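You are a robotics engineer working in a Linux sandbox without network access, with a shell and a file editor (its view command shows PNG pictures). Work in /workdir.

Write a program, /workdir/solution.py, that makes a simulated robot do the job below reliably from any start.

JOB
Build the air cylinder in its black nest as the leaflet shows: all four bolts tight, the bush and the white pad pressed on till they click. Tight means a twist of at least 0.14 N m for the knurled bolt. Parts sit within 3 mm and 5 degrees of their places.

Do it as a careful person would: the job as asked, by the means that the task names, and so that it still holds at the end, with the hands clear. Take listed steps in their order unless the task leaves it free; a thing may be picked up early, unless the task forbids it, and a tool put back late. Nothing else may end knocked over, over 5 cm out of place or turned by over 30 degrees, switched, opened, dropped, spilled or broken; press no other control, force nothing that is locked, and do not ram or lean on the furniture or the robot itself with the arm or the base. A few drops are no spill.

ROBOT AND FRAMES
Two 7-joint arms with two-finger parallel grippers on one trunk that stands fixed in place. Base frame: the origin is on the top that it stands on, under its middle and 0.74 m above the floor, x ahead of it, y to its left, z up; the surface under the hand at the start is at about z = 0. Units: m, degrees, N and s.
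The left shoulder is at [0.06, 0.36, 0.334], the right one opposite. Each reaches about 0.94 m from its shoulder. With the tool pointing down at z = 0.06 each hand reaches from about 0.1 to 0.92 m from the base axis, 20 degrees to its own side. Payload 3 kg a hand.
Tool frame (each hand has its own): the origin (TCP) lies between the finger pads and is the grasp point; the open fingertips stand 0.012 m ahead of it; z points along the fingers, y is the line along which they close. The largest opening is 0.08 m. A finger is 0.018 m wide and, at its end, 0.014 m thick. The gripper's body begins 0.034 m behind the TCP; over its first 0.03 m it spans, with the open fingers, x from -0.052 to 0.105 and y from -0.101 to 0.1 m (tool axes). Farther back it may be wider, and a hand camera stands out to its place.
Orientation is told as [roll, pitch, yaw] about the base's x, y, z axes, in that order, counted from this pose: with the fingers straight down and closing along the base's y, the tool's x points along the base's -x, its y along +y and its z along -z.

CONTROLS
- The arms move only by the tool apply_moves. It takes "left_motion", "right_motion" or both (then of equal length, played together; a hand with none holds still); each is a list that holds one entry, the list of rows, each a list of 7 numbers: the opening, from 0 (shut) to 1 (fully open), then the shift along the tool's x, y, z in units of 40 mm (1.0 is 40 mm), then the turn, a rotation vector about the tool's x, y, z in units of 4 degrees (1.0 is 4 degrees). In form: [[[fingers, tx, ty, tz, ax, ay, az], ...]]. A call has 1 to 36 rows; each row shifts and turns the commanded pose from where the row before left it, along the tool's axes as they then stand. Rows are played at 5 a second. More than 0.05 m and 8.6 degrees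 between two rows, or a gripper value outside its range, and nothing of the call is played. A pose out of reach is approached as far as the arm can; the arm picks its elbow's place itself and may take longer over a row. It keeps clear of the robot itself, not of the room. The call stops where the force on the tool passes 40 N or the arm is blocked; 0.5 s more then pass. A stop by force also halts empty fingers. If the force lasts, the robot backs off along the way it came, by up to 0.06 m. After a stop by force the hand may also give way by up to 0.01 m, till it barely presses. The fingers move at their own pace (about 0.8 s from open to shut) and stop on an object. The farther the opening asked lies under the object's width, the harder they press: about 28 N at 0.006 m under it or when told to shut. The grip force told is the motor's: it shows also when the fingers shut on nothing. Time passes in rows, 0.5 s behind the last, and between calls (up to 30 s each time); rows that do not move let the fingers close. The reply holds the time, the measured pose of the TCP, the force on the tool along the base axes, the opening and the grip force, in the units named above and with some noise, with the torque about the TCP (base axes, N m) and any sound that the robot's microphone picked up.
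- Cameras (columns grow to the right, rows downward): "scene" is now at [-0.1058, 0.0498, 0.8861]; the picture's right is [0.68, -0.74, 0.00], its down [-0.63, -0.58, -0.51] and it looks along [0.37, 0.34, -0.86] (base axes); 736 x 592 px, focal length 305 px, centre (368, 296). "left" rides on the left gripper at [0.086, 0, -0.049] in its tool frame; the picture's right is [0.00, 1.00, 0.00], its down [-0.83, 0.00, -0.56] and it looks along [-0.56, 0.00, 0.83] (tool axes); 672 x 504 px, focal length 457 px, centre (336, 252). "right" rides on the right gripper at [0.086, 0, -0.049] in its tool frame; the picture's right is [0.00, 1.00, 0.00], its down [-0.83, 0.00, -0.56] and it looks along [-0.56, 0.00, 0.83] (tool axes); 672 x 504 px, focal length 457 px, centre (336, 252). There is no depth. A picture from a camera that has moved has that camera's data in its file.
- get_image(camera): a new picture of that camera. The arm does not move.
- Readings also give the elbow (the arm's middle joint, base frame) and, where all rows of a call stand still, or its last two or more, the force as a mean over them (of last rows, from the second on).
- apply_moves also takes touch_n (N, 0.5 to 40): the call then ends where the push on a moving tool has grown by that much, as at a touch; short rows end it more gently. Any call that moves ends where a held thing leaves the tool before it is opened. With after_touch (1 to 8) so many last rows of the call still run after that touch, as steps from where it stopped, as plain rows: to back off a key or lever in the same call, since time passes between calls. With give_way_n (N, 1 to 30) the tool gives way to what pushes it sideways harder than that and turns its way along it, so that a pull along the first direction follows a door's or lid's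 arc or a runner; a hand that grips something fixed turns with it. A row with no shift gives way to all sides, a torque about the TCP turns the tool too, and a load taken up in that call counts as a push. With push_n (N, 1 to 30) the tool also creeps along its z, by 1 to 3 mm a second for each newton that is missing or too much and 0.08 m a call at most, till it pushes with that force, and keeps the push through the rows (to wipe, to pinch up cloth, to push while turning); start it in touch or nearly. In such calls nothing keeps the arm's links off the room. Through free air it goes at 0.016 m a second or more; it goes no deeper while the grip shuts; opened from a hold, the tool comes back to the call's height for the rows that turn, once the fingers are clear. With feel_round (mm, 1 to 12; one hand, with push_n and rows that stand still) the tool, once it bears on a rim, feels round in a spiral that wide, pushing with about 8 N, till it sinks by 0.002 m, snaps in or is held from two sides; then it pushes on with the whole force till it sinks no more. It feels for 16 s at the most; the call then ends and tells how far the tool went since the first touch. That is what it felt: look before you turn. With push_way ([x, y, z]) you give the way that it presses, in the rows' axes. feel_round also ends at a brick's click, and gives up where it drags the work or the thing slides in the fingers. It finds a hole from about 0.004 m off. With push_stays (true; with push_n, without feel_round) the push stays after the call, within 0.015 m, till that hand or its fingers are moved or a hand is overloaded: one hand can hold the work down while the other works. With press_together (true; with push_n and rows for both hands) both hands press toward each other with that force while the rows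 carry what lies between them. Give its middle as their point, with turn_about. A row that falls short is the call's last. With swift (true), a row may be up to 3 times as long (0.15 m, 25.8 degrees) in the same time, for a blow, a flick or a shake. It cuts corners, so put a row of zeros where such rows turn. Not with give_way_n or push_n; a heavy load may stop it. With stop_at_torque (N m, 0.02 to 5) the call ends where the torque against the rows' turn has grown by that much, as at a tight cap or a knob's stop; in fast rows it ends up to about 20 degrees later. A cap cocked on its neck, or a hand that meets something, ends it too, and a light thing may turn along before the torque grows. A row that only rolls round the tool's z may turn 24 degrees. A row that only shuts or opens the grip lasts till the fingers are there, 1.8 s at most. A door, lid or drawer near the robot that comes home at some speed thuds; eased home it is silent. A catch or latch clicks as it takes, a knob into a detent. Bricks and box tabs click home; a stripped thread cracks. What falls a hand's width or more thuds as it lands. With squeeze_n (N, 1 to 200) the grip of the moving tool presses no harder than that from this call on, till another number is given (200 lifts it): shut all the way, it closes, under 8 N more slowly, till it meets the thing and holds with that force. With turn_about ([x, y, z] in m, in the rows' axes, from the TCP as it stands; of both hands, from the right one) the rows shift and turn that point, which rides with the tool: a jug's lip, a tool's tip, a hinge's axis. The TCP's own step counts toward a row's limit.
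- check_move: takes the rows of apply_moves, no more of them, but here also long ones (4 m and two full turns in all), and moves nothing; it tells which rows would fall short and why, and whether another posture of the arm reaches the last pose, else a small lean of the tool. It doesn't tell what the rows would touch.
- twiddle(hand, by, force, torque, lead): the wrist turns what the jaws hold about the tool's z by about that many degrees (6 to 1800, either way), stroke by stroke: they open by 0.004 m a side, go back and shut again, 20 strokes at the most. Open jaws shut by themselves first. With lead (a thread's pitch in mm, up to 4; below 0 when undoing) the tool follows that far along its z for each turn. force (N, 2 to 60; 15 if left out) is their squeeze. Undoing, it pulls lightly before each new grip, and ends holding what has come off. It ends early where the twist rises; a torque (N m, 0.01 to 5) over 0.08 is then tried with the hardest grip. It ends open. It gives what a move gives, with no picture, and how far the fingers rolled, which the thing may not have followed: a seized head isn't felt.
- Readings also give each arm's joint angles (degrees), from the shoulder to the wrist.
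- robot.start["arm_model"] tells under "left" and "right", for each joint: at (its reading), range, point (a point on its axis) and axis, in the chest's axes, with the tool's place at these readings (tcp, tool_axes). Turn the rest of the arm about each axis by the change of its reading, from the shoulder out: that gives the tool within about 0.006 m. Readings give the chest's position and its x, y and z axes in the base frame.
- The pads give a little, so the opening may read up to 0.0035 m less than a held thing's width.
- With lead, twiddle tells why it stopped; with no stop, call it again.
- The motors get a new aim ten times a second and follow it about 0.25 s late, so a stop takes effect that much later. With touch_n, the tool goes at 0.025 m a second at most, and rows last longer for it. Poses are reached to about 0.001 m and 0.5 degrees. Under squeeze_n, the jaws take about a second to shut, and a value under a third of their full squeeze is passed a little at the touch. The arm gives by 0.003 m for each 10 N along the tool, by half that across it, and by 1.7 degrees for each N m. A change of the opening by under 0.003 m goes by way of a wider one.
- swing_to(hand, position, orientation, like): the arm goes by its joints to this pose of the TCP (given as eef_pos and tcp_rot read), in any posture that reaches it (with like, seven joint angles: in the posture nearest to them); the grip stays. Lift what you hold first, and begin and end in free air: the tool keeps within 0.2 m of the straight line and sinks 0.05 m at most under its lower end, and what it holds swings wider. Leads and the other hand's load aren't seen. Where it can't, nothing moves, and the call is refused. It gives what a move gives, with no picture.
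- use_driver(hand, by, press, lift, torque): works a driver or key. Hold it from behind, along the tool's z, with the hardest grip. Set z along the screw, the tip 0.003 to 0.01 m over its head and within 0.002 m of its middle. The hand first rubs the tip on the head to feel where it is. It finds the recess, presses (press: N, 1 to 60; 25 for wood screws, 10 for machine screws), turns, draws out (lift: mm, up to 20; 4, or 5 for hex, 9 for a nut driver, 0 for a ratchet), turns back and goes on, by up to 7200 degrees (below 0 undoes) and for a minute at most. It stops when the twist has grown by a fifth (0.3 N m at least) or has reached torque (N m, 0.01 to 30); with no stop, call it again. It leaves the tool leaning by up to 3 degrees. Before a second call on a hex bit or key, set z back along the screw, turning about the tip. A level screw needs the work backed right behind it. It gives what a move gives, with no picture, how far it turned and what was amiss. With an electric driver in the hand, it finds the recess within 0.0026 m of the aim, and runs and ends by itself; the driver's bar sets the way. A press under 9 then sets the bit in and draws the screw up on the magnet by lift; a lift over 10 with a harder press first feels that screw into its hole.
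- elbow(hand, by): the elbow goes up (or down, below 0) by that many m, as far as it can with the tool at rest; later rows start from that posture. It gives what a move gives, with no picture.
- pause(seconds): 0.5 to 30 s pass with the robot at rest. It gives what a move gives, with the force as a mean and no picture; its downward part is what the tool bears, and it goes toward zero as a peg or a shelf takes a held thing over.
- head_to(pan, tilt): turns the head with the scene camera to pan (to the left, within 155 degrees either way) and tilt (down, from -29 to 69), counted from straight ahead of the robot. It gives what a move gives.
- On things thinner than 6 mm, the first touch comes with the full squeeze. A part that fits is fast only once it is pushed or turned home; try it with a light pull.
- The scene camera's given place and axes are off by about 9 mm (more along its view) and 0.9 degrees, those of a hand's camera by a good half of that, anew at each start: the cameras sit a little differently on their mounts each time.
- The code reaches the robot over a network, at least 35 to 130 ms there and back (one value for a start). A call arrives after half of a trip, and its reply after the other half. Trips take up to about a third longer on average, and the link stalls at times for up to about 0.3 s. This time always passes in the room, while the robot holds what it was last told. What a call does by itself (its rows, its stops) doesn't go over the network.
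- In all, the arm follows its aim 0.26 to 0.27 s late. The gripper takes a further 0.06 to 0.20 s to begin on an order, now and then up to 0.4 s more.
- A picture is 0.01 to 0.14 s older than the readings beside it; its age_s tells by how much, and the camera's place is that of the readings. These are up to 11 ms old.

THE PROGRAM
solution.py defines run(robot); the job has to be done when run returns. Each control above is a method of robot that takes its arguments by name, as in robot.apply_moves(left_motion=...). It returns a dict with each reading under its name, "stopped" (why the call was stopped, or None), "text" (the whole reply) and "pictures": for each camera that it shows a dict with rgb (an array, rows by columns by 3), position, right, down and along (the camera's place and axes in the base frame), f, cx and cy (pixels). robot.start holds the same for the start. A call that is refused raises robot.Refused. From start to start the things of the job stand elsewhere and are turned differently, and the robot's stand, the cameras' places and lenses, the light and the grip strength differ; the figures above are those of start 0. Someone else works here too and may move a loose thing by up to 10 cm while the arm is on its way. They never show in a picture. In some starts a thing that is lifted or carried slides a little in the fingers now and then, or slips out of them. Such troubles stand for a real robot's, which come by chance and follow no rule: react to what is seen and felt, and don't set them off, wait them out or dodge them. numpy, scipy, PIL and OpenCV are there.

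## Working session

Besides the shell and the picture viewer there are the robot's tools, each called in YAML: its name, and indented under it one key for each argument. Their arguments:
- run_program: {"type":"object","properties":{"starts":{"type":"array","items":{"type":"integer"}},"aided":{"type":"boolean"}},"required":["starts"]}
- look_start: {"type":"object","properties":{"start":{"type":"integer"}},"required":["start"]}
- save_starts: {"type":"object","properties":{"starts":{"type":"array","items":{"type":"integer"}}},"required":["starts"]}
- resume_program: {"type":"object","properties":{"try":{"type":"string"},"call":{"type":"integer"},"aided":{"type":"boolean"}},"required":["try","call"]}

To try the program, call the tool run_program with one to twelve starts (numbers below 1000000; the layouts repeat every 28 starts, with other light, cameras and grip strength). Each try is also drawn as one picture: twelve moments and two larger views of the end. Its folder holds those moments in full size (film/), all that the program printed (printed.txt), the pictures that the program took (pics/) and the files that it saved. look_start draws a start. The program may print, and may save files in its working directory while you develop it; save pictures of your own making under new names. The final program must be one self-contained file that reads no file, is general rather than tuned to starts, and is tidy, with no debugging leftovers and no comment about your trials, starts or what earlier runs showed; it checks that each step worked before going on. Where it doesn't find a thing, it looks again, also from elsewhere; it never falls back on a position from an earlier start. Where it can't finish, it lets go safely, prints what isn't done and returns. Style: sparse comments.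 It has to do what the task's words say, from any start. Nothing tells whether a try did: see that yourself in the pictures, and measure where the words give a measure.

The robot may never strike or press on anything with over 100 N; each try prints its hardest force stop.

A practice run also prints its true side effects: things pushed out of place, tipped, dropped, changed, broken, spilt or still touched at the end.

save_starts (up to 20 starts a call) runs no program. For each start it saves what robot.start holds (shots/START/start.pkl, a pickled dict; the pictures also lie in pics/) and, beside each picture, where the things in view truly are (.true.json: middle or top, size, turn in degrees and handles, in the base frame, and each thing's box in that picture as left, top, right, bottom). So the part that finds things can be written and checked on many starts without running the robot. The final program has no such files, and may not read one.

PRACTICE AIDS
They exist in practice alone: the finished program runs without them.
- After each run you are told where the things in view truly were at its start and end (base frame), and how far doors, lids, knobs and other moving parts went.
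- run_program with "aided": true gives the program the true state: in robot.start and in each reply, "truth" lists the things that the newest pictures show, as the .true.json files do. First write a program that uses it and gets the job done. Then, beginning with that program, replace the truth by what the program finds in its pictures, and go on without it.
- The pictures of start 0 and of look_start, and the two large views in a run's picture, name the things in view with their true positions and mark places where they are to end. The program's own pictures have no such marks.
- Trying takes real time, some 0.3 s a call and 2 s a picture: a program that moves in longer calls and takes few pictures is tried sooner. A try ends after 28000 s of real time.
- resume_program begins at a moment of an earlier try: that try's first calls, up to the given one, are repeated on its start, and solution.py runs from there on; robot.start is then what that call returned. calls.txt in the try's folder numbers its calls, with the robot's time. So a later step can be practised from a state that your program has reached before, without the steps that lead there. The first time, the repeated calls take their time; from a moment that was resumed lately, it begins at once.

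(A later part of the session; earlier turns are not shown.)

```bash
cd /workdir && wc -l src/*.py dev/*.py && cat src/00_head.py src/10_kin.py src/20_room.py src/30_shapes.py
```

```text
    70 src/00_head.py
   116 src/10_kin.py
   123 src/20_room.py
   191 src/30_shapes.py
   253 src/40_view.py
   130 src/50_find.py
   192 src/60_plan.py
   114 src/70_arm.py
   364 src/80_job.py
    49 dev/ba0.py
    42 dev/base.py
    40 dev/cal0.py
    13 dev/calall.py
    12 dev/clut.py
    16 dev/det.py
    13 dev/detsum.py
    26 dev/dry.py
    14 dev/e1.py
    38 dev/e2.py
    13 dev/e3.py
    37 dev/e4.py
    60 dev/e5.py
    13 dev/e6.py
    17 dev/e7.py
    18 dev/hard.py
    16 dev/held.py
    83 dev/hook.py
    43 dev/kin.py
    84 dev/lib.py
    35 dev/meas.py
    16 dev/mont.py
    22 dev/plan0.py
    29 dev/prof.py
    12 dev/ref.py
     9 dev/show.py
  2323 total
"""Builds the air cylinder in its nest, in the leaflet's order.

Lengths are in metres and angles in degrees, in the robot's base frame unless said otherwise.
"""
import itertools
from contextlib import suppress
from dataclasses import dataclass, replace
from functools import cache, cached_property, partial

import cv2
import numpy as np
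from scipy import ndimage
from scipy.spatial.transform import Rotation

MM = 0.001
UP = np.array([0.0, 0.0, 1.0])
HANDS = ("left", "right")


class Trouble(Exception):
    """A step did not work."""


class Dropped(Trouble):
    """The hand has lost its part."""


def vec(*values):
    return np.hstack(values).astype(float)


def norm(v, axis=-1):
    return np.linalg.norm(v, axis=axis)


def unit(v):
    return v / np.maximum(norm(v)[..., None], 1e-12)


def wrap(angle, period=360.0):
    return (angle + period / 2) % period - period / 2


def rz(angle):
    a = np.radians(angle)
    c, s, o = np.cos(a), np.sin(a), np.zeros_like(a)
    return np.stack([c, -s, o, s, c, o, o, o, o + 1], -1).reshape(np.shape(a) + (3, 3))


def ry(angle):
    a = np.radians(angle)
    c, s, o = np.cos(a), np.sin(a), np.zeros_like(a)
    return np.stack([c, o, s, o, o + 1, o, -s, o, c], -1).reshape(np.shape(a) + (3, 3))


def turned(rotvec):
    return Rotation.from_rotvec(rotvec, degrees=True).as_matrix()


def turn_of(R):
    return Rotation.from_matrix(R).as_rotvec(degrees=True)


DOWN = np.diag([-1.0, 1.0, -1.0])


def tool_axes(yaw, pitch=0.0):
    return rz(yaw) @ ry(pitch) @ DOWN


# ---------------------------------------------------------------- the arms' geometry
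# The left arm is the mirror image of the right one.

SIDE = {"left": vec(1, -1, 1), "right": vec(1, 1, 1)}
SENSE = {"left": vec(-1, 1, -1, 1, -1, 1, -1), "right": np.ones(7)}
SHOULDER = vec(0.06, -0.36, 0.334)
UPPER_ARM, FOREARM, WRIST = vec(0.0825, 0, 0.316), vec(-0.0825, 0, 0.384), vec(-0.088, 0, 0.207)
Q_MIN, Q_MAX = vec(-164, -99, -164, 6, -164, -33, -209), vec(164, 99, 164, 174, 164, 179, 119)
CAMERA_AT, CAMERA_AXES = vec(0.086, 0, -0.049), ry(-34.09) @ rz(90.0)
TIP = 0.012
FULL_OPENING = 0.08

# Balls that cover the links: link, centre and radius in mm.
LINK_BALLS = np.array([
    [0, 0, 0, -300, 80], [0, -70, 0, -300, 85], [0, 0, 0, -235, 68],
    [1, 0, 0, -180, 60], [1, 0, -5, -130, 60], [1, 0, -45, -70, 58], [1, 0, -30, 0, 60], [1, 0, -75, 0, 58],
    [2, 0, 75, 0, 58], [2, 0, 30, 0, 60], [2, 0, 45, 70, 58], [2, 0, 5, 130, 60], [2, 0, 0, 190, 60],
    [3, -70, 10, -75, 57], [3, -35, 45, -35, 53], [3, 0, 20, 0, 56], [3, 0, 60, 0, 55],
    [4, 0, -20, 0, 56], [4, 0, -60, 0, 55], [4, -35, -45, 35, 53], [4, -70, -10, 75, 57], [4, -82, 0, 120, 60],
    [5, 0, 0, -220, 58], [5, 0, 40, -180, 48], [5, 0, 75, -140, 32], [5, 0, 88, -100, 32], [5, 0, 92, -60, 36],
    [5, 0, 82, 0, 51], [5, 0, 40, 0, 52],
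    [6, 0, 0, 0, 52], [6, -45, 0, 0, 48], [6, -88, 0, -38, 48], [6, -88, 0, 15, 48], [6, -88, 0, 70, 48],
], float)
BALL_LINK, BALL_AT, BALL_R = LINK_BALLS[:, 0].astype(int), LINK_BALLS[:, 1:4] * MM, LINK_BALLS[:, 4] * MM

# Balls that cover the gripper's body and its camera, in the tool frame.
PALM = MM * np.array(
    [[0, y, -66, 32] for y in np.linspace(-72, 72, 7)] + [[0, y, -92, 32] for y in np.linspace(-70, 70, 5)]
    + [[0, -60, -125, 30], [60, 0, -105, 18], [85, 0, -88, 18], [92, 0, -62, 27]])


def link_frames(hand, q):
    """Origins and axes of links 0 to 6 and of the tool, for one posture or many."""
    t = np.moveaxis(np.asarray(q, float) * SENSE[hand], -1, 0)
    axes = [rz(0 * t[0])]
    for turn, angle in zip((rz, ry, rz, ry, rz, ry, rz), t):
        axes.append(axes[-1] @ turn(angle))
    shoulder = axes[0] @ (SHOULDER * SIDE[hand])
    elbow = shoulder + axes[3] @ UPPER_ARM
    wrist = elbow + axes[4] @ FOREARM
    origins = [shoulder] * 3 + [elbow] * 2 + [wrist] * 2 + [wrist + axes[6] @ WRIST]
    return np.stack(origins, -2), np.stack(axes, -3)


def tool_pose(hand, q):
    origins, axes = link_frames(hand, q)
    return origins[..., 7, :], axes[..., 7, :, :]


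def arm_balls(hand, q):
    """Centres of the link balls followed by the palm balls."""
    origins, axes = link_frames(hand, q)
    link = np.r_[BALL_LINK, [7] * len(PALM)]
    local = np.vstack([BALL_AT, PALM[:, :3]]) * SIDE[hand]
    return origins[..., link, :] + np.einsum("...kij,kj->...ki", axes[..., link, :, :], local)


ARM_R = np.r_[BALL_R, PALM[:, 3]]


@cache
def hand_balls(hand, opening):
    """A finer cover of the gripper in the tool frame: palm, its lower face, camera and fingers."""
    face = [[x, y, -39, 5] for x in np.linspace(-20, 20, 5) for y in np.linspace(-97, 97, 19)]
    camera = [[x, y, -42 - 0.67 * (102 - x), 5] for x in (70, 81, 92, 102) for y in (-17, -6, 6, 17)]
    fingers = [[x, side * (opening / MM / 2 + y), z, 3]
               for side in (1, -1) for x in (-6.5, 0, 6.5)
               for z, thick in ((9, 14), (2, 16), (-6, 19), (-14, 23), (-22, 26), (-30, 27))
               for y in (3, thick - 3)]
    return np.vstack([PALM * vec(SIDE[hand], 1), MM * np.array(face + camera + fingers)])


def postures(hand, p, R, step=2.0):
    """All postures that put the tool at a pose, sampled over the last joint."""
    last = np.arange(Q_MIN[6], Q_MAX[6], step)
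    t7, branch = np.tile(last * SENSE[hand][6], 2), np.repeat([1, -1], len(last))
    R6 = R @ rz(-t7)
    reach = p - R6 @ WRIST - SHOULDER * SIDE[hand]
    a, b = norm(UPPER_ARM), norm(FOREARM)
    with np.errstate(invalid="ignore"):
        t4 = np.degrees(np.arccos((norm(reach) ** 2 - a * a - b * b) / (2 * a * b))
                        + np.arctan2(UPPER_ARM[0], UPPER_ARM[2]) - np.arctan2(FOREARM[0], FOREARM[2]))
        v4, v6 = ry(-t4) @ UPPER_ARM + FOREARM, np.einsum("nji,nj->ni", R6, reach)
        t6 = np.degrees(branch * np.arccos(v4[:, 2] / np.hypot(v6[:, 0], v6[:, 2]))
                        - np.arctan2(v6[:, 0], v6[:, 2]))
        t6 = wrap(t6 - 90) + 90
        v5 = np.einsum("nij,nj->ni", ry(t6), v6)
        t5 = wrap(np.degrees(np.arctan2(v4[:, 1], v4[:, 0]) - np.arctan2(v5[:, 1], v5[:, 0])))
    R3 = R6 @ ry(-t6) @ rz(-t5) @ ry(-t4)
    found = []
    for s in (1, -1):
        t1, t3 = np.arctan2(s * R3[:, 1, 2], s * R3[:, 0, 2]), np.arctan2(s * R3[:, 2, 1], -s * R3[:, 2, 0])
        t2 = s * np.arccos(np.clip(R3[:, 2, 2], -1, 1))
        found.append(np.stack([*np.degrees([t1, t2, t3]), t4, t5, t6, t7], 1) * SENSE[hand])
    q = np.concatenate(found)
    return q[joint_room(q) >= 0]


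def joint_room(q):
    return np.minimum(q - Q_MIN, Q_MAX - q).min(-1)


def jacobian(hand, q):
    origins, axes = link_frames(hand, q)
    spin = np.stack([axes[..., k + 1, :, 2 - k % 2] for k in range(7)], -2) * SENSE[hand][:, None]
    shift = np.cross(spin, origins[..., 7:, :] - origins[..., 1:, :])
    return np.swapaxes(np.concatenate([shift, spin], -1), -1, -2)


def own_gap(balls):
    """Least gap between the parts of one arm that can meet."""
    link = np.r_[BALL_LINK, [7] * len(PALM)]
    i, j = np.nonzero((link[:, None] <= 2) & (link >= 5) | (link[:, None] == 5) & (link == 7))
    return (norm(balls[..., i, :] - balls[..., j, :]) - ARM_R[i] - ARM_R[j]).min(-1)


# ---------------------------------------------------------------- obstacles and paths

ARM_GAP = 0.012
OWN_GAP = 0.02
WALL_TRIM = 0.05
LEAFLET_WIDTH, LEAFLET_DEPTH, LEAFLET_HEIGHT = 0.42, 0.19, 0.27
MAST = np.array([[-0.03 - 0.09 * z, 0.02 * z, z, 0.09 if z > 0.7 else 0.06] for z in np.linspace(0, 0.95, 16)])
FIELD_FROM, FIELD_TO, VOXEL = vec(-0.1, -0.8, 0), vec(0.8, 1.0, 0.5), 0.01
PARKED = vec(0, -50, 0, 100, 0, 110, 0)


def block(xy, top, half=(0, 0), radius=0.0, yaw=0.0):
    """An upright obstacle whose outline is a rectangle grown by a radius."""
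    return vec(xy[:2], yaw, half, radius, top)


ARM_FEET = [block(SHOULDER * SIDE[hand] - vec(0.04, 0, 0), 0.1, (0.045, 0.01), 0.085) for hand in HANDS]


def block_gaps(blocks, points):
    """Distances from points to each block, along a new last axis."""
    x, y, yaw, hx, hy, radius, top = np.reshape(blocks, (-1, 7)).T
    dx, dy = points[..., 0, None] - x, points[..., 1, None] - y
    c, s = np.cos(np.radians(yaw)), np.sin(np.radians(yaw))
    u, v = np.abs(dx * c + dy * s) - hx, np.abs(dy * c - dx * s) - hy
    aside = np.hypot(np.maximum(u, 0), np.maximum(v, 0)) + np.minimum(np.maximum(u, v), 0) - radius
    above = points[..., 2, None] - top
    return np.hypot(np.maximum(aside, 0), np.maximum(above, 0)) + np.minimum(np.maximum(aside, above), 0)


@dataclass
class Room:
    """What an arm has to keep clear of. Clutter is a field of distances to all that has no model."""
    left_wall: float
    front_wall: float
    leaflets: tuple = ()
    blocks: tuple = ()
    balls: tuple = tuple(MAST)
    clutter: np.ndarray = None

    def gap(self, centres, radii):
        x, y, z = np.moveaxis(centres, -1, 0)
        trim = WALL_TRIM * np.clip(-x / 0.05, 0, 1)
        gap = np.minimum(self.left_wall - trim - y, self.front_wall - x)
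        for leaflet in self.leaflets:
            u, v, _ = np.moveaxis(leaflet.local(centres), -1, 0)
            face = (z * LEAFLET_DEPTH - u * LEAFLET_HEIGHT) / np.hypot(LEAFLET_DEPTH, LEAFLET_HEIGHT)
            gap = np.minimum(gap, np.maximum(np.maximum(face, np.abs(v) - LEAFLET_WIDTH / 2), z - LEAFLET_HEIGHT))
        flat = centres.reshape(-1, 3)
        low, high = flat.min(0) - 0.15, flat.max(0) + 0.15
        balls = np.reshape(self.balls, (-1, 4))
        balls = balls[((balls[:, :3] + balls[:, 3:] > low) & (balls[:, :3] - balls[:, 3:] < high)).all(1)]
        if len(balls):
            square = (centres ** 2).sum(-1)[..., None] - 2 * centres @ balls[:, :3].T + (balls[:, :3] ** 2).sum(1)
            gap = np.minimum(gap, (np.sqrt(np.abs(square)) - balls[:, 3]).min(-1))
        if len(self.blocks):
            near = z - radii < np.reshape(self.blocks, (-1, 7))[:, 6].max() + 0.05
            gap[near] = np.minimum(gap[near], block_gaps(self.blocks, centres[near]).min(-1))
        if self.clutter is not None:
            cells = np.moveaxis((centres - FIELD_FROM) / VOXEL, -1, 0)
            gap = np.minimum(gap, ndimage.map_coordinates(self.clutter, cells, order=1, mode="nearest"))
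        return (gap - radii).min(-1)

    def spare(self, hand, q):
        """Room that the arm's links have beyond the least allowed; negative where they lack it."""
        balls = arm_balls(hand, q)
        moving = np.nonzero(BALL_LINK >= 2)[0]
        centres, radii = balls[..., moving, :], BALL_R[moving]
        outside = np.minimum(self.gap(centres, radii), (centres[..., 2] - radii).min(-1))
        return np.minimum(outside - ARM_GAP, own_gap(balls) - OWN_GAP)


def placed(balls, p, R):
    """Centres of tool-frame balls for one tool pose or many."""
    return p[..., None, :] + balls[:, :3] @ np.swapaxes(R, -1, -2)


def between(a, b, step):
    return np.linspace(a, b, int(np.abs(b - a).max() / step) + 2)


def find_path(start, goal, spare, tries):
    """Postures from start to goal whose straight connections are clear (RRT-Connect)."""
    ends = np.array([start, goal])
    lack = np.minimum(spare(ends), 0) - 0.001

    def clear_part(a, b):
        q = between(a, b, 2.0)
        excused = (lack * np.clip(1.5 - np.abs(q[:, None] - ends).max(-1) / 16, 0, 1)).min(1)
        bad = np.nonzero(spare(q) < excused)[0]
        return q if not len(bad) else q[:bad[0]]

    def joined(a, b):
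        q = clear_part(a, b)
        return len(q) > 0 and np.allclose(q[-1], b)

    def grow(tree, target):
        branch = min(tree, key=lambda nodes: norm(nodes[-1] - target))
        q = clear_part(branch[-1], target)
        if len(q) < 2:
            return None
        tree.append(branch + [q[-1] if np.allclose(q[-1], target) else q[len(q) * 3 // 4]])
        return tree[-1]

    if joined(start, goal):
        return [goal]
    random = np.random.default_rng(0)
    trees = [[[start]], [[goal]]]
    for k in range(tries):
        around = start + (goal - start) * random.uniform()
        target = np.clip(around + random.normal(0, 10 + 3 * np.sqrt(k), 7), Q_MIN + 3, Q_MAX - 3)
        first = grow(trees[k % 2], target)
        second = first and grow(trees[1 - k % 2], first[-1])
        if second and np.allclose(first[-1], second[-1]):
            nodes = (first + second[-2::-1])[::-1 if k % 2 else 1]
            path, at = [], 0
            while at < len(nodes) - 1:
                at = next(j for j in range(len(nodes) - 1, at, -1) if j == at + 1 or joined(nodes[at], nodes[j]))
                path.append(nodes[at])
            return path
    return None


# ---------------------------------------------------------------- the things' shapes

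CORNERS = np.array([[1, 1], [-1, -1], [1, -1], [-1, 1]])
BOLT_HOLES = 21.5 * CORNERS


@dataclass
class Solid:
    """A rectangle grown by a radius that changes with the height; a cylinder if the rectangle is a point."""
    radii: np.ndarray
    heights: np.ndarray
    at: np.ndarray
    half: np.ndarray

    def holds(self, points, skin):
        off = np.abs(points[..., :2] - self.at) - self.half
        aside = norm(np.maximum(off, 0)) + np.minimum(off.max(-1), 0)
        z = points[..., 2]
        return ((aside < np.interp(z, self.heights, self.radii) + skin)
                & (z > self.heights[0] - skin) & (z < self.heights[-1] + skin))

    def rims(self):
        """Points of the level edges, each followed by the edge's direction."""
        found = []
        for r, z in zip(self.radii, self.heights):
            if not self.half.any():
                for a in np.linspace(0, 2 * np.pi, 4 * int(4 + r / MM / 2), endpoint=False):
                    found.append(vec(self.at + r * vec(np.cos(a), np.sin(a)), z, -np.sin(a), np.cos(a), 0))
                continue
            for out, side in itertools.product(np.eye(2), (1, -1)):
                along = out[::-1]
                for s in np.linspace(-0.9, 0.9, int(self.half @ along / MM / 2) + 2):
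                    offset = side * out * (self.half + r) + s * along * self.half
                    found.append(vec(self.at + offset, z, along, 0))
        return found

    def flanks(self, eye):
        """The same for the upright edges, or for a round solid's outlines as seen from a point."""
        found = []
        to_eye = eye[:2] - self.at
        for k in np.nonzero((np.diff(self.heights) > 3 * MM) & (np.diff(self.radii) == 0))[0]:
            r, low, high = self.radii[k], *self.heights[k:k + 2]
            if self.half.any():
                feet = [corner * (self.half + r * out) for corner in CORNERS for out in np.eye(2) if r]
            else:
                angles = np.arctan2(to_eye[1], to_eye[0]) + vec(1, -1) * np.arccos(min(r / norm(to_eye), 1))
                feet = [r * vec(np.cos(a), np.sin(a)) for a in angles if norm(to_eye) > 1.5 * r]
            for z in np.linspace(low, high, int(np.sqrt((high - low) / MM) * 2) + 3)[1:-1]:
                found += [(*(self.at + foot), z, 0, 0, 1) for foot in feet]
        return found


def solid(*profile, at=(0, 0), half=(0, 0)):
    """From (radius, height) pairs, going up, in mm."""
    return Solid(*np.transpose(profile) * MM, vec(at) * MM, vec(half) * MM)


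class Shape:
    def __init__(self, bodies, hollows=(), rims=None):
        self.bodies, self.hollows = bodies, hollows
        self.height = max(s.heights[-1] for s in bodies)
        self.radius = max(norm(np.abs(s.at) + s.half) + s.radii.max() for s in bodies)
        self.rims = np.array(rims or [row for s in (*bodies, *hollows) for row in s.rims()])

    def holds(self, points):
        inside = np.any([s.holds(points, -0.03 * MM) for s in self.bodies], 0)
        for s in self.hollows:
            inside[inside] = ~s.holds(points[inside], 0.03 * MM)
        return inside


SHAPES = {
    "nest": Shape([solid((0, 0), (0, 7.7), half=(47.8, 57.7)),
                   *[solid((0, 8), (0, 18), at=at, half=half) for at, half in (
                       ((34.2, 0), (2.8, 29)), ((0, 34.2), (29, 2.8)), ((0, -34.2), (29, 2.8)),
                       ((-33.4, 20), (2, 9)), ((-33.4, -20), (2, 9)))]]),
    "rear head": Shape([solid((2, 0), (2, 24), half=(27, 27)), solid((0, 7), (0, 17), at=(-36.5, 0), half=(7.5, 5))],
                       [solid((13.3, 14.2), (13.3, 17.2), (14.1, 18), (19.3, 18), (19.3, 22.5), (20.8, 24)),
                        *[solid((3.1, 4), (3.1, 21.7), (5.4, 24), at=at) for at in BOLT_HOLES]]),
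    "cushion ring": Shape([solid((12.1, 0), (13, 0.9), (13, 8.7), (12, 9.7))], [solid((4.95, 0), (4.95, 9.7))]),
    "barrel": Shape([solid((18.4, 0), (19, 0.6), (19, 69.4), (18.4, 70))],
                    [solid((17, 0), (16, 1), (16, 69), (17, 70))]),
    "piston": Shape([solid((13.6, 0), (15.5, 1.9), (15.5, 5.5), (15.5, 8.7), (15.5, 13.5), (5, 13.6), (5, 110.6),
                           (3.6, 112))]),
    "magnet ring": Shape([solid((13.3, 0), (13.9, 0.6), (13.9, 8.7), (13.4, 9.2))],
                         [solid((6.45, 0), (5.45, 1), (5.45, 8.2), (6.45, 9.2))]),
    "spring": Shape([solid((11, 2), (11, 38))]),
    "front head": Shape([solid((2, 0), (2, 22), half=(27, 27))],
                        [solid((20.8, 0), (19.3, 1.5), (19.3, 6), (9.2, 6), (8.2, 7), (8.2, 21), (9.2, 22)),
                         *[solid((3.3, 0), (3.3, 20.9), (4.45, 22), at=at) for at in BOLT_HOLES]]),
    "bush": Shape([solid((6.8, 0), (8, 1.2), (8, 12.8), (12, 12.8), (12, 20.8), (11.6, 21.2))],
                  [solid((5.35, 0), (5.35, 20.8), (5.75, 21.2))]),
    "bolt": Shape([solid((2.2, 0), (2.9, 0.8), (2.9, 22), (2.9, 94), (5.75, 94), (5.75, 107), (8.85, 107.2),
                         (8.85, 121.1), (8, 122))]),
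    "wiper ring": Shape([solid((9.5, 0), (10, 0.5), (10, 8.5), (9.5, 9))], [solid((6, 0), (6, 9))]),
    "pad": Shape([solid((10.4, 0), (11, 0.6), (11, 18.5), (8.5, 21))]),
    "bolt block": Shape([solid((0, 0), (0, 55), half=(85, 18))]),
    "leaflet": Shape([solid((0, 0), (0, 4), at=(4, 0), half=(4, LEAFLET_WIDTH / MM / 2))]),
    "pads": Shape([solid((0, 0), (0, 1))], rims=[
        *[vec(MM * vec(9, side * 49.4, z), 0, 0, 1) for side in (1, -1) for z in np.linspace(2, 8, 8)],
        *[vec(MM * vec(9, side * y, 9.75), 0, 1, 0) for side in (1, -1) for y in np.linspace(44, 52, 8)]]),
}


@dataclass(eq=False)
class Thing:
    """A shape at a place: the middle of its foot, and its axes."""
    kind: str
    at: np.ndarray
    axes: np.ndarray

    @property
    def shape(self):
        return SHAPES[self.kind]

    @property
    def axis(self):
        return self.axes[:, 2]

    @property
    def middle(self):
        return self.at + self.axis * self.shape.height / 2

    @property
    def top(self):
        return self.at + self.axis * self.shape.height

    @property
    def yaw(self):
        return np.degrees(np.arctan2(self.axes[1, 0], self.axes[0, 0]))

    @property
    def size(self):
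        return np.hypot(self.shape.radius, self.shape.height / 2)

    def local(self, points):
        return (points - self.at) @ self.axes

    def moved(self, twist):
        """Shifted, and turned about its middle by a rotation vector."""
        turn = turned(twist[3:])
        return Thing(self.kind, self.middle + twist[:3] + turn @ (self.at - self.middle), turn @ self.axes)

    def blocks(self):
        if self.axis[2] < 0.99:
            heading, half = np.degrees(np.arctan2(self.axis[1], self.axis[0])), norm((self.middle - self.at)[:2])
            top = max(self.at[2], self.top[2]) + self.shape.radius * norm(self.axis[:2])
            return [block(self.middle, top, (half, 0), self.shape.radius, heading)]
        return [block(self.at + self.axes @ vec(s.at, z), self.at[2] + z, s.half, r, self.yaw)
                for s in self.shape.bodies for k, (r, z) in enumerate(zip(s.radii, s.heights))
                if (s.radii[k + 1:] < r).all()]

    def balls(self):
        """Balls that cover it."""
        body = self.shape.bodies[0]
        if body.half.any():
            points, radii = self.shape.rims[::3, :3], 5 * MM
        else:
            heights = np.linspace(0, self.shape.height, int(self.shape.height / 0.012) + 2)
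            rings = np.interp(heights, body.heights, body.radii)[:, None, None] * rz(np.arange(0, 360, 45))[:, 0]
            points, radii = (rings + heights[:, None, None] * UP).reshape(-1, 3), 2 * MM
        return np.c_[self.at + points @ self.axes.T, np.full(len(points), radii)]

    def carried(self, at, axes):
        """From a tool's frame into the base frame."""
        return Thing(self.kind, at + axes @ self.at, axes @ self.axes)

    def in_tool(self, at, axes):
        return Thing(self.kind, (self.at - at) @ axes, axes.T @ self.axes)

    def edges(self, eye):
        rows = np.vstack([self.shape.rims, *[row for s in self.shape.bodies for row in s.flanks(self.local(eye))]])
        return self.at + rows[:, :3] @ self.axes.T, rows[:, 3:] @ self.axes.T

    def hides(self, points, eye):
        ray, to_middle = unit(eye - points), self.middle - points
        nearest = (to_middle * ray).sum(-1)
        chord = np.sqrt(np.maximum(self.size ** 2 - (to_middle ** 2).sum(-1) + nearest ** 2, 0))
        first, last = np.maximum(nearest - chord, 0), nearest + chord
        hit = last > first
        if not hit.any():
            return hit
        along = first[hit, None] + (last - first)[hit, None] * np.linspace(0.02, 1, 48) ** 1.6
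        hit[hit] = self.shape.holds(self.local(points[hit, None] + along[..., None] * ray[hit, None])).any(-1)
        return hit


def standing(kind, xy, yaw=0.0, z=0.0):
    return Thing(kind, vec(xy[:2], z), rz(yaw))
```

```bash
cd /workdir && cat src/40_view.py src/50_find.py
```

```text
# ---------------------------------------------------------------- pictures

LENS_DOUBT = vec(4 * MM, 4 * MM, 7 * MM, 0.4, 0.4, 0.4)
FINGER = MM * np.array([[x, y, z] for x in (-11, 11) for y, z in ((-2, 13), (15, 13), (-2, -22), (29, -22))])
WOOD_TINT = vec(0.25, -0.44, 4.5)
COLOURS = {
    "wood": ((-0.1, 0.11), (-0.24, 0.17), (-1.3, 0.8)),
    "blue": ((-3, -0.55), (0.6, 3), (-3, 3)),
    "yellow": ((-0.15, 0.12), (-3, -0.55), (-1, 3)),
    "green": ((-3, -0.3), (-3, -0.04), (-1.6, 3)),
    "copper": ((0.05, 0.45), (-0.8, -0.2), (-1.6, 3)),
    "red": ((0.45, 3), (-0.1, 1), (-3, 3)),
    "light": ((-0.36, -0.13), (0.2, 0.6), (-0.45, 3)),
    "dark": ((-0.36, -0.09), (0.18, 0.65), (-4, -0.3)),
}


def grid(xs, ys, step, z=0.0):
    x, y = np.meshgrid(np.arange(*xs, step), np.arange(*ys, step), indexing="ij")
    return np.stack([x, y, np.full_like(x, z)], -1)


class View:
    """A hand camera's picture. Its lens, shared by all that camera's views, holds the mount's error:
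    a shift and a turn in the camera's axes."""

    def __init__(self, picture, lens, opening, balls):
        self.rgb = np.ascontiguousarray(picture["rgb"])
        self.tones = np.sqrt(np.float32(self.rgb) + 10)
        self.given_at = vec(picture["position"])
        self.given_axes = turned(turn_of(np.transpose([picture[k] for k in ("right", "down", "along")])))
        self.f, self.centre = picture["f"], vec(picture["cx"], picture["cy"]) - 0.5
        self.lens, self.opening, self.balls = lens, opening, balls
        self.tool = self.given_axes @ CAMERA_AXES.T
        self.tcp = self.given_at - self.tool @ CAMERA_AT

    @property
    def eye(self):
        return self.given_at + self.given_axes @ self.lens[:3]

    @property
    def axes(self):
        return self.given_axes @ turned(self.lens[3:])

    def project(self, points):
        seen = (points - self.eye) @ self.axes
        return seen[..., :2] / np.maximum(seen[..., 2:], MM) * self.f + self.centre

    def rays(self, pixels):
        axes = self.axes
        return unit((pixels - self.centre) / self.f @ axes[:, :2].T + axes[:, 2])

    def sample(self, image, pixels, smooth=cv2.INTER_LINEAR):
        rows = np.float32(pixels).reshape(len(pixels), -1, 2)
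        return cv2.remap(image, rows, None, smooth).reshape(pixels.shape[:-1] + image.shape[2:])

    def open_pixels(self, fingers=False):
        """Where the robot is not in the picture's way."""
        mask = np.zeros(self.rgb.shape[:2], np.uint8)
        mask[2:-2, 2:-2] = 1
        for side in () if fingers else (1, -1):
            corners = self.tcp + (FINGER + vec(0, self.opening / 2, 0)) * vec(1, side, 1) @ self.tool.T
            cv2.fillConvexPoly(mask, cv2.convexHull(np.int32(self.project(corners).round())), 0)
        eye, axes = self.eye, self.axes
        around = np.linspace(0, 2 * np.pi, 16)[:, None]
        for ball in self.balls[(self.balls[:, :3] - eye) @ axes[:, 2] > self.balls[:, 3]]:
            u = unit(np.cross(ball[:3] - eye, axes[:, 0]))
            v = unit(np.cross(ball[:3] - eye, u))
            outline = self.project(ball[:3] + ball[3] * (u * np.cos(around) + v * np.sin(around)))
            cv2.fillConvexPoly(mask, np.int32(np.clip(outline, -3e4, 3e4)), 0)
        return mask

    def shows(self, points):
        return self.sample(self.open_pixels(), self.project(points), cv2.INTER_NEAREST) > 0

    @cached_property
    def tints(self):
        """Logarithms of red over green, blue over green and green, counted from the table's wood."""
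        spots = grid((0.1, 0.42), (-0.55, 0.55), 0.005).reshape(-1, 3)
        logs = np.log(cv2.GaussianBlur(np.float32(self.rgb), (0, 0), 0.7) + 8)
        tints = logs[..., [0, 2, 1]] - logs[..., 1:2] * np.float32([1, 1, 0])
        seen = self.sample(tints, self.project(spots))[self.shows(spots)]
        seen = np.vstack([seen, tints[::40, ::40].reshape(-1, 3)])
        return tints - np.float32(np.median([WOOD_TINT, *seen[norm((seen - WOOD_TINT)[:, :2]) < 0.2]], 0))

    def colour(self, name):
        """How well each pixel has that colour, from 0 to 1."""
        low, high = np.float32(COLOURS[name]).T
        inside = np.minimum(self.tints - low, high - self.tints) / np.float32([0.05, 0.1, 0.3])
        return np.clip(np.minimum(np.minimum(inside[..., 0], inside[..., 1]), inside[..., 2]) + 0.5, 0, 1)

    @cached_property
    def coils(self):
        """The spring as a filled outline."""
        green = self.colour("green")
        count, labels = cv2.connectedComponents(cv2.dilate(np.uint8(green > 0.5), np.ones((5, 5))))
        filled = np.zeros(self.rgb.shape, np.float32)
        for k in range(1, count):
            cv2.fillConvexPoly(filled, cv2.convexHull(np.argwhere((labels == k) & (green > 0.5))[:, ::-1]), (3, 3, 3))
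        return cv2.GaussianBlur(filled, (0, 0), 1)

    @cached_property
    def features(self):
        grey = np.uint8(255 * (cv2.cvtColor(self.rgb, cv2.COLOR_RGB2GRAY) / 255) ** 0.7)
        mask = cv2.erode(self.open_pixels(), np.ones((15, 15)))
        points, looks = cv2.SIFT_create(1200, enable_precise_upscale=True).detectAndCompute(grey, mask)
        return np.array([point.pt for point in points]), looks


# ---------------------------------------------------------------- fitting shapes to edges

PROBE = 0.5


class Edges:
    """The visible edge points of a thing in a view, with the picture's contrast across each of them."""

    def __init__(self, thing, view, others=(), reach=0.0):
        eye = view.eye
        points, directions = thing.edges(eye)
        mask = view.open_pixels(fingers=thing.kind == "pads")
        keep = view.sample(mask, view.project(points), cv2.INTER_NEAREST) > 0
        for other in {thing, *others}:
            keep[keep] = ~other.hides(points[keep], eye)
        self.thing, self.view, self.points = thing, view, points[keep]
        self.pixels = view.project(self.points)
        along = unit(view.project(self.points + 0.1 * MM * directions[keep]) - self.pixels)
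        self.across = along[:, ::-1] * (1, -1)
        self.count = int(reach * view.f / norm(thing.middle - eye) / PROBE) + 8
        self.contrast = np.zeros((len(self.points), 2 * self.count + 1))
        if len(self.points):
            steps = np.arange(-self.count, self.count + 1)[:, None] * PROBE
            line = self.pixels[:, None] + steps * self.across[:, None]
            image = view.coils if thing.kind == "spring" else view.tones
            colour = np.mean([view.sample(image, line + k * along[:, None]) for k in (-1.2, 0, 1.2)], 0)
            slope = norm(ndimage.gaussian_filter1d(colour, 0.6 / PROBE, axis=1, order=1)) / PROBE
            shown = ndimage.minimum_filter1d(view.sample(mask, line, cv2.INTER_NEAREST), 5, axis=1)
            self.contrast = shown * slope / (slope + 1.0)

    def slopes(self, twists):
        """How far each point goes across its edge, in pixels, under each twist of the thing."""
        arms = self.points - self.thing.middle
        shifts = twists[:, None, :3] + np.cross(np.radians(twists[:, None, 3:]), arms)
        return ((self.view.project(self.points + 0.01 * shifts) - self.pixels) * self.across).sum(-1).T / 0.01

    def support(self, offsets):
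        """Summed contrast for each column of offsets."""
        index = np.clip(np.round(offsets / PROBE).astype(int) + self.count, 0, 2 * self.count)
        return np.take_along_axis(self.contrast, index, 1).sum(0)

    def nearest(self, offsets, width):
        """The offset of the edge that the picture shows near each given one, and its weight."""
        left, here, right = self.contrast[:, :-2], self.contrast[:, 1:-1], self.contrast[:, 2:]
        bend = np.minimum(left - 2 * here + right, -1e-9)
        places = (np.arange(1 - self.count, self.count) + (left - right) / bend / 2) * PROBE
        weight = (here > left) * (here >= right) * here ** 2 / (1 + ((places - offsets[:, None]) / width) ** 2) ** 2
        best = np.arange(len(weight)), weight.argmax(1)
        return places[best], weight[best]


def twists(shifts=(), turns=()):
    return np.array([vec(shift, 0, 0, 0) for shift in shifts] + [vec(0, 0, 0, turn) for turn in turns])


def level(shift, turn=0.0):
    """The ways in which a standing thing may be off."""
    return twists(shift * np.eye(3)[:2], [turn * UP] * bool(turn))


def fit(thing, views, doubts, others=(), searched=3):
    """The thing where its edges match the pictures best, and their mean contrast there.

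    Doubts are twists that span how far it may be off; the first few are searched through."""
    spans = norm(doubts[:, :3]) + np.radians(norm(doubts[:, 3:])) * thing.size
    seen = [Edges(thing, view, others, norm(spans)) for view in views]
    seen = [edges for edges in seen if len(edges.points) > 8]
    if not seen:
        return thing, 0.0
    slopes = [edges.slopes(doubts) for edges in seen]
    pixels = np.percentile(np.abs(np.vstack(slopes)), 90, axis=0)[:searched]
    counts = np.ceil(pixels / max(0.7, (np.prod(2 * pixels + 1) / 15000) ** (1 / len(pixels)))).astype(int)
    axes = [np.linspace(-1, 1, 2 * n + 1) for n in counts] + [[0.0]] * (len(doubts) - len(counts))
    trials = np.reshape(np.meshgrid(*axes), (len(doubts), -1))
    x = trials[:, np.argmax(sum(edges.support(J @ trials) for edges, J in zip(seen, slopes)))]
    for _ in range(2):
        guess = thing.moved(x @ doubts)
        seen = [Edges(guess, edges.view, others, 0) for edges in seen]
        slopes = [edges.slopes(doubts) for edges in seen]
        J, step = np.vstack(slopes), np.zeros(len(x))
        for width in (2.0, 1.5, 1.2, 1.0, 1.0):
            found, weight = np.hstack([edges.nearest(part @ step, width) for edges, part in zip(seen, slopes)])
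            step = np.linalg.solve(J.T * weight @ J + np.eye(len(x)), J.T * weight @ found - x)
        x = x + step
    return thing.moved(x @ doubts), float(np.sqrt(weight).sum() / max(len(weight), 1))


# ---------------------------------------------------------------- calibrating the hand cameras

PAD_DOUBT = MM * np.array([[5], [6], [1.5]])


def pads_in(view):
    """The open pads' tips and their borders on the fingers."""
    return Thing("pads", view.tcp, view.tool)


def matched_pixels(a, b):
    if min(len(a.features[0]), len(b.features[0])) < 2:
        return np.zeros((2, 0, 2))
    pairs = [(m.queryIdx, m.trainIdx) for m, second in cv2.BFMatcher().knnMatch(a.features[1], b.features[1], k=2)
             if m.distance < 0.75 * second.distance]
    i, j = np.reshape(pairs, (-1, 2)).astype(int).T
    return np.array([a.features[0][i], b.features[0][j]])


def ray_misses(a, b, pixels):
    base, first, second = unit(b.eye - a.eye), a.rays(pixels[0]), b.rays(pixels[1])
    across = np.cross(base, first), np.cross(base, second)
    return (across[0] * second).sum(1) / np.hypot(norm(across[0]), norm(across[1])) * a.f


def adjust(lenses, pairs, scales, marks=()):
    """One round of robust least squares on the lenses."""
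    found = [edges.nearest(np.zeros(len(edges.points)), 2.0)[0] for edges in marks]

    def errors(x):
        for lens, values in zip(lenses, x.reshape(-1, 6)):
            lens[:] = values * LENS_DOUBT
        return np.hstack([ray_misses(*pair) for pair in pairs] + [
            ((edges.view.project(edges.points) - edges.pixels) * edges.across).sum(1) - offsets
            for edges, offsets in zip(marks, found)])

    x = (np.array(lenses) / LENS_DOUBT).ravel()
    error, step = errors(x), np.zeros(len(x))
    J = np.transpose([errors(x + change / 100) - error for change in np.eye(len(x))]) * 100
    for scale in np.repeat(scales, 6):
        weight = 8 * scale ** 2 / (scale ** 2 + (error + J @ step) ** 2) ** 2
        step = -np.linalg.solve(J.T * weight @ J + np.eye(len(x)), J.T * weight @ error + x)
    errors(x + step)


def calibrate(views, lenses):
    """Sets the lenses so that rays to shared features meet and the pads show where they are."""
    pairs = [(a, b, matched_pixels(a, b)) for a, b in itertools.combinations(views, 2) if norm(a.eye - b.eye) > 0.02]
    adjust(lenses, pairs, (12, 6, 3, 1.5))
    for lens in lenses:
        lens[:3] += np.median([
            (view.tcp - fit(pads_in(view), [view], twists(PAD_DOUBT * view.given_axes.T))[0].at) @ view.given_axes
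            for view in views if view.lens is lens], 0)
    for _ in range(2):
        adjust(lenses, pairs, (2, 1), [Edges(pads_in(view), view) for view in views])


# ---------------------------------------------------------------- finding things

# Each kind's colour, the height in mm at which its outline is sought, and the yaws to try.
LOOKS = {
    "leaflet": ("light", 3, np.arange(-10, 11)),
    "nest": ("dark", 7, np.arange(-90, 90, 6)),
    "rear head": ("blue", 23, np.arange(0, 90, 6)),
    "front head": ("light", 21, np.arange(0, 90, 6)),
    "bolt": ("dark", 121, [0]),
    "cushion ring": ("yellow", 9, [0]),
    "wiper ring": ("red", 8, [0]),
    "spring": ("green", 30, [0]),
    "bush": ("copper", 20, [0]),
    "magnet ring": ("dark", 8, [0]),
    "pad": ("light", 20, [0]),
    "barrel": ("light", 69, [0]),
    "piston": ("light", 13, [0]),
}
BOLT_FOOT = 6 * MM
CELL = 1.5 * MM


def unhidden(view, leaflets):
    """Pixels that show neither the robot nor a leaflet."""
    mask = view.open_pixels()
    for leaflet in leaflets:
        face = grid((0, 1.01), (-0.51, 0.52), 0.034)[..., [0, 1, 0]].reshape(-1, 3)
        face = leaflet.at + face * (LEAFLET_DEPTH, LEAFLET_WIDTH, LEAFLET_HEIGHT) @ leaflet.axes.T
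        face = face[(face - view.eye) @ view.axes[:, 2] > 0.02]
        if len(face):
            cv2.fillConvexPoly(mask, cv2.convexHull(np.int32(view.project(face))), 0)
    return mask


def colour_share(views, name, points, leaflets=()):
    """The share of the views that have the colour at each point."""
    total, count = np.zeros((2, *points.shape[:-1]), np.float32)
    for view in views:
        pixels = view.project(points)
        shown = view.sample(unhidden(view, leaflets), pixels, cv2.INTER_NEAREST)
        total += shown * view.sample(view.colour(name), pixels)
        count += shown
    return total / np.maximum(count, min(len(views), 3) / 2 + 0.5)


def stencil(kind, yaw):
    """Weights that add up a colour inside the kind's outline and take it off around the outline."""
    shape = SHAPES[kind]
    reach = (int(shape.radius / CELL) + 5) * CELL
    points = grid((-reach, reach + CELL / 2), (-reach, reach + CELL / 2), CELL, LOOKS[kind][1] * MM) @ rz(yaw)
    face, outline = shape.holds(points), shape.bodies[0].holds(points, 0)
    around = ndimage.binary_dilation(outline, iterations=4) & ~outline
    return np.float32(face / face.sum() - around / around.sum())


def candidates(kind, views, xs, ys, leaflets=(), others=(), count=3, foot=0.0):
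    """Places within a range where a standing thing of that kind seems to be, as (merit, thing), best first."""
    colour, height, yaws = LOOKS[kind]
    points = grid(xs, ys, CELL, foot + height * MM)
    share = colour_share(views, colour, points, leaflets)
    response, best_yaw = np.zeros((2, *share.shape))
    for yaw in yaws:
        this = cv2.filter2D(share, -1, stencil(kind, yaw))
        best_yaw[this > response] = yaw
        response = np.maximum(response, this)
    for other in others:
        response[other.shape.bodies[0].holds(other.local(points) * (1, 1, 0), 5 * MM)] = 0
    found = []
    while len(found) < count and response.max() > 0.12:
        peak = np.unravel_index(response.argmax(), response.shape)
        turns = {"nest": (0, 180), "rear head": (0, 90, 180, 270)}.get(kind, (0,))
        guesses = [standing(kind, points[peak], best_yaw[peak] + turn, foot) for turn in turns]
        if kind == "rear head":
            port = MM * grid((-41, -31), (-4, 4.1), 1, 15)
            guesses = [max(guesses, key=lambda head: -colour_share(views, "wood", head.at + port @ head.axes.T).mean()
                           - colour_share(views, "blue", head.at + port @ head.axes.T).mean())]
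        doubts = level(3 * MM, (yaws[1] - yaws[0]) * 0.7 if len(yaws) > 1 else 0)
        thing, contrast = max((fit(guess, views, doubts, others) for guess in guesses), key=lambda pair: pair[1])
        found.append((response[peak] * contrast ** 2, thing))
        response[norm((points - thing.at)[..., :2]) < 1.5 * thing.shape.radius] = 0
    return sorted(found, key=lambda pair: -pair[0])


def is_gone(thing, view, others):
    """Whether the view shows bare wood where the thing should be."""
    reach = thing.shape.radius
    face = grid((-reach, reach), (-reach, reach), reach / 8, LOOKS[thing.kind][1] * MM)
    points = thing.at + face[thing.shape.holds(face)] @ thing.axes.T
    shown = view.shows(points)
    for other in others:
        shown[shown] = ~other.hides(points[shown], view.eye)
    return (shown.mean() > 0.7 and view.sample(view.colour("wood"), view.project(points[shown])).mean() > 0.7
            and fit(thing, [view], level(1.5 * MM), others)[1] < 0.22)


def table_edge(views):
    """How far to the left the table's wood is seen to go."""
    points = grid((0.1, 0.45), (0.4, 1.0), 2 * MM)
    wood = sum(view.sample(view.colour("wood") * view.open_pixels(), view.project(points)) > 0.8 for view in views)
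    rows = np.count_nonzero(wood, 0) > 20
    return points[0, np.argmin(np.append(rows, False)) - 1, 1] if rows[0] else 0.0


def clutter_heights(views, room):
    """For each cell of the table, how high things without a model may reach: up to where wood shows behind."""
    points = grid(*np.c_[FIELD_FROM, FIELD_TO][:2], VOXEL)
    woods = [np.uint8(view.colour("wood") > 0.5) * view.open_pixels() for view in views]
    woods = [cv2.erode(cv2.medianBlur(wood, 3), np.ones((5, 5))) for wood in woods]
    free = np.array([sum(view.sample(wood, view.project(points + z * UP), cv2.INTER_NEAREST)
                         for view, wood in zip(views, woods)) for z in np.arange(0, LEAFLET_HEIGHT, VOXEL)]) > 0
    heights = np.argmax(np.concatenate([free[:-2] & free[1:-1] & free[2:], np.ones_like(free[:1])]), 0) * VOXEL
    unseen = sum(view.sample(unhidden(view, room.leaflets), view.project(points), cv2.INTER_NEAREST)
                 for view in views) < 2
    x, y = points[..., 0], points[..., 1]
    gap = replace(room, blocks=(*room.blocks, *ARM_FEET)).gap(points[..., None, :], 0)
    heights[unseen | (gap < 0.012) | (x < 0.03) | (y > room.left_wall - 0.04)] = 0
    heights[(gap < 0.05) & ~ndimage.binary_opening(heights > 0, np.ones((2, 2)))] = 0
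    for leaflet in room.leaflets:
        heights[unseen & (x > leaflet.at[0]) & (y < leaflet.at[1] - LEAFLET_WIDTH - 0.05)] = LEAFLET_HEIGHT
    return heights


def clutter_field(heights):
    """Distances to the clutter. Tall things are given more room, as leads may hang from them."""
    tall = ndimage.grey_dilation(ndimage.grey_opening(heights * (heights > 0.15), size=3), size=7)
    levels = np.arange(FIELD_FROM[2], FIELD_TO[2], VOXEL)
    taken = levels < np.maximum(heights, tall)[..., None]
    return np.float32((ndimage.distance_transform_edt(~taken) - 0.6) * VOXEL)
```

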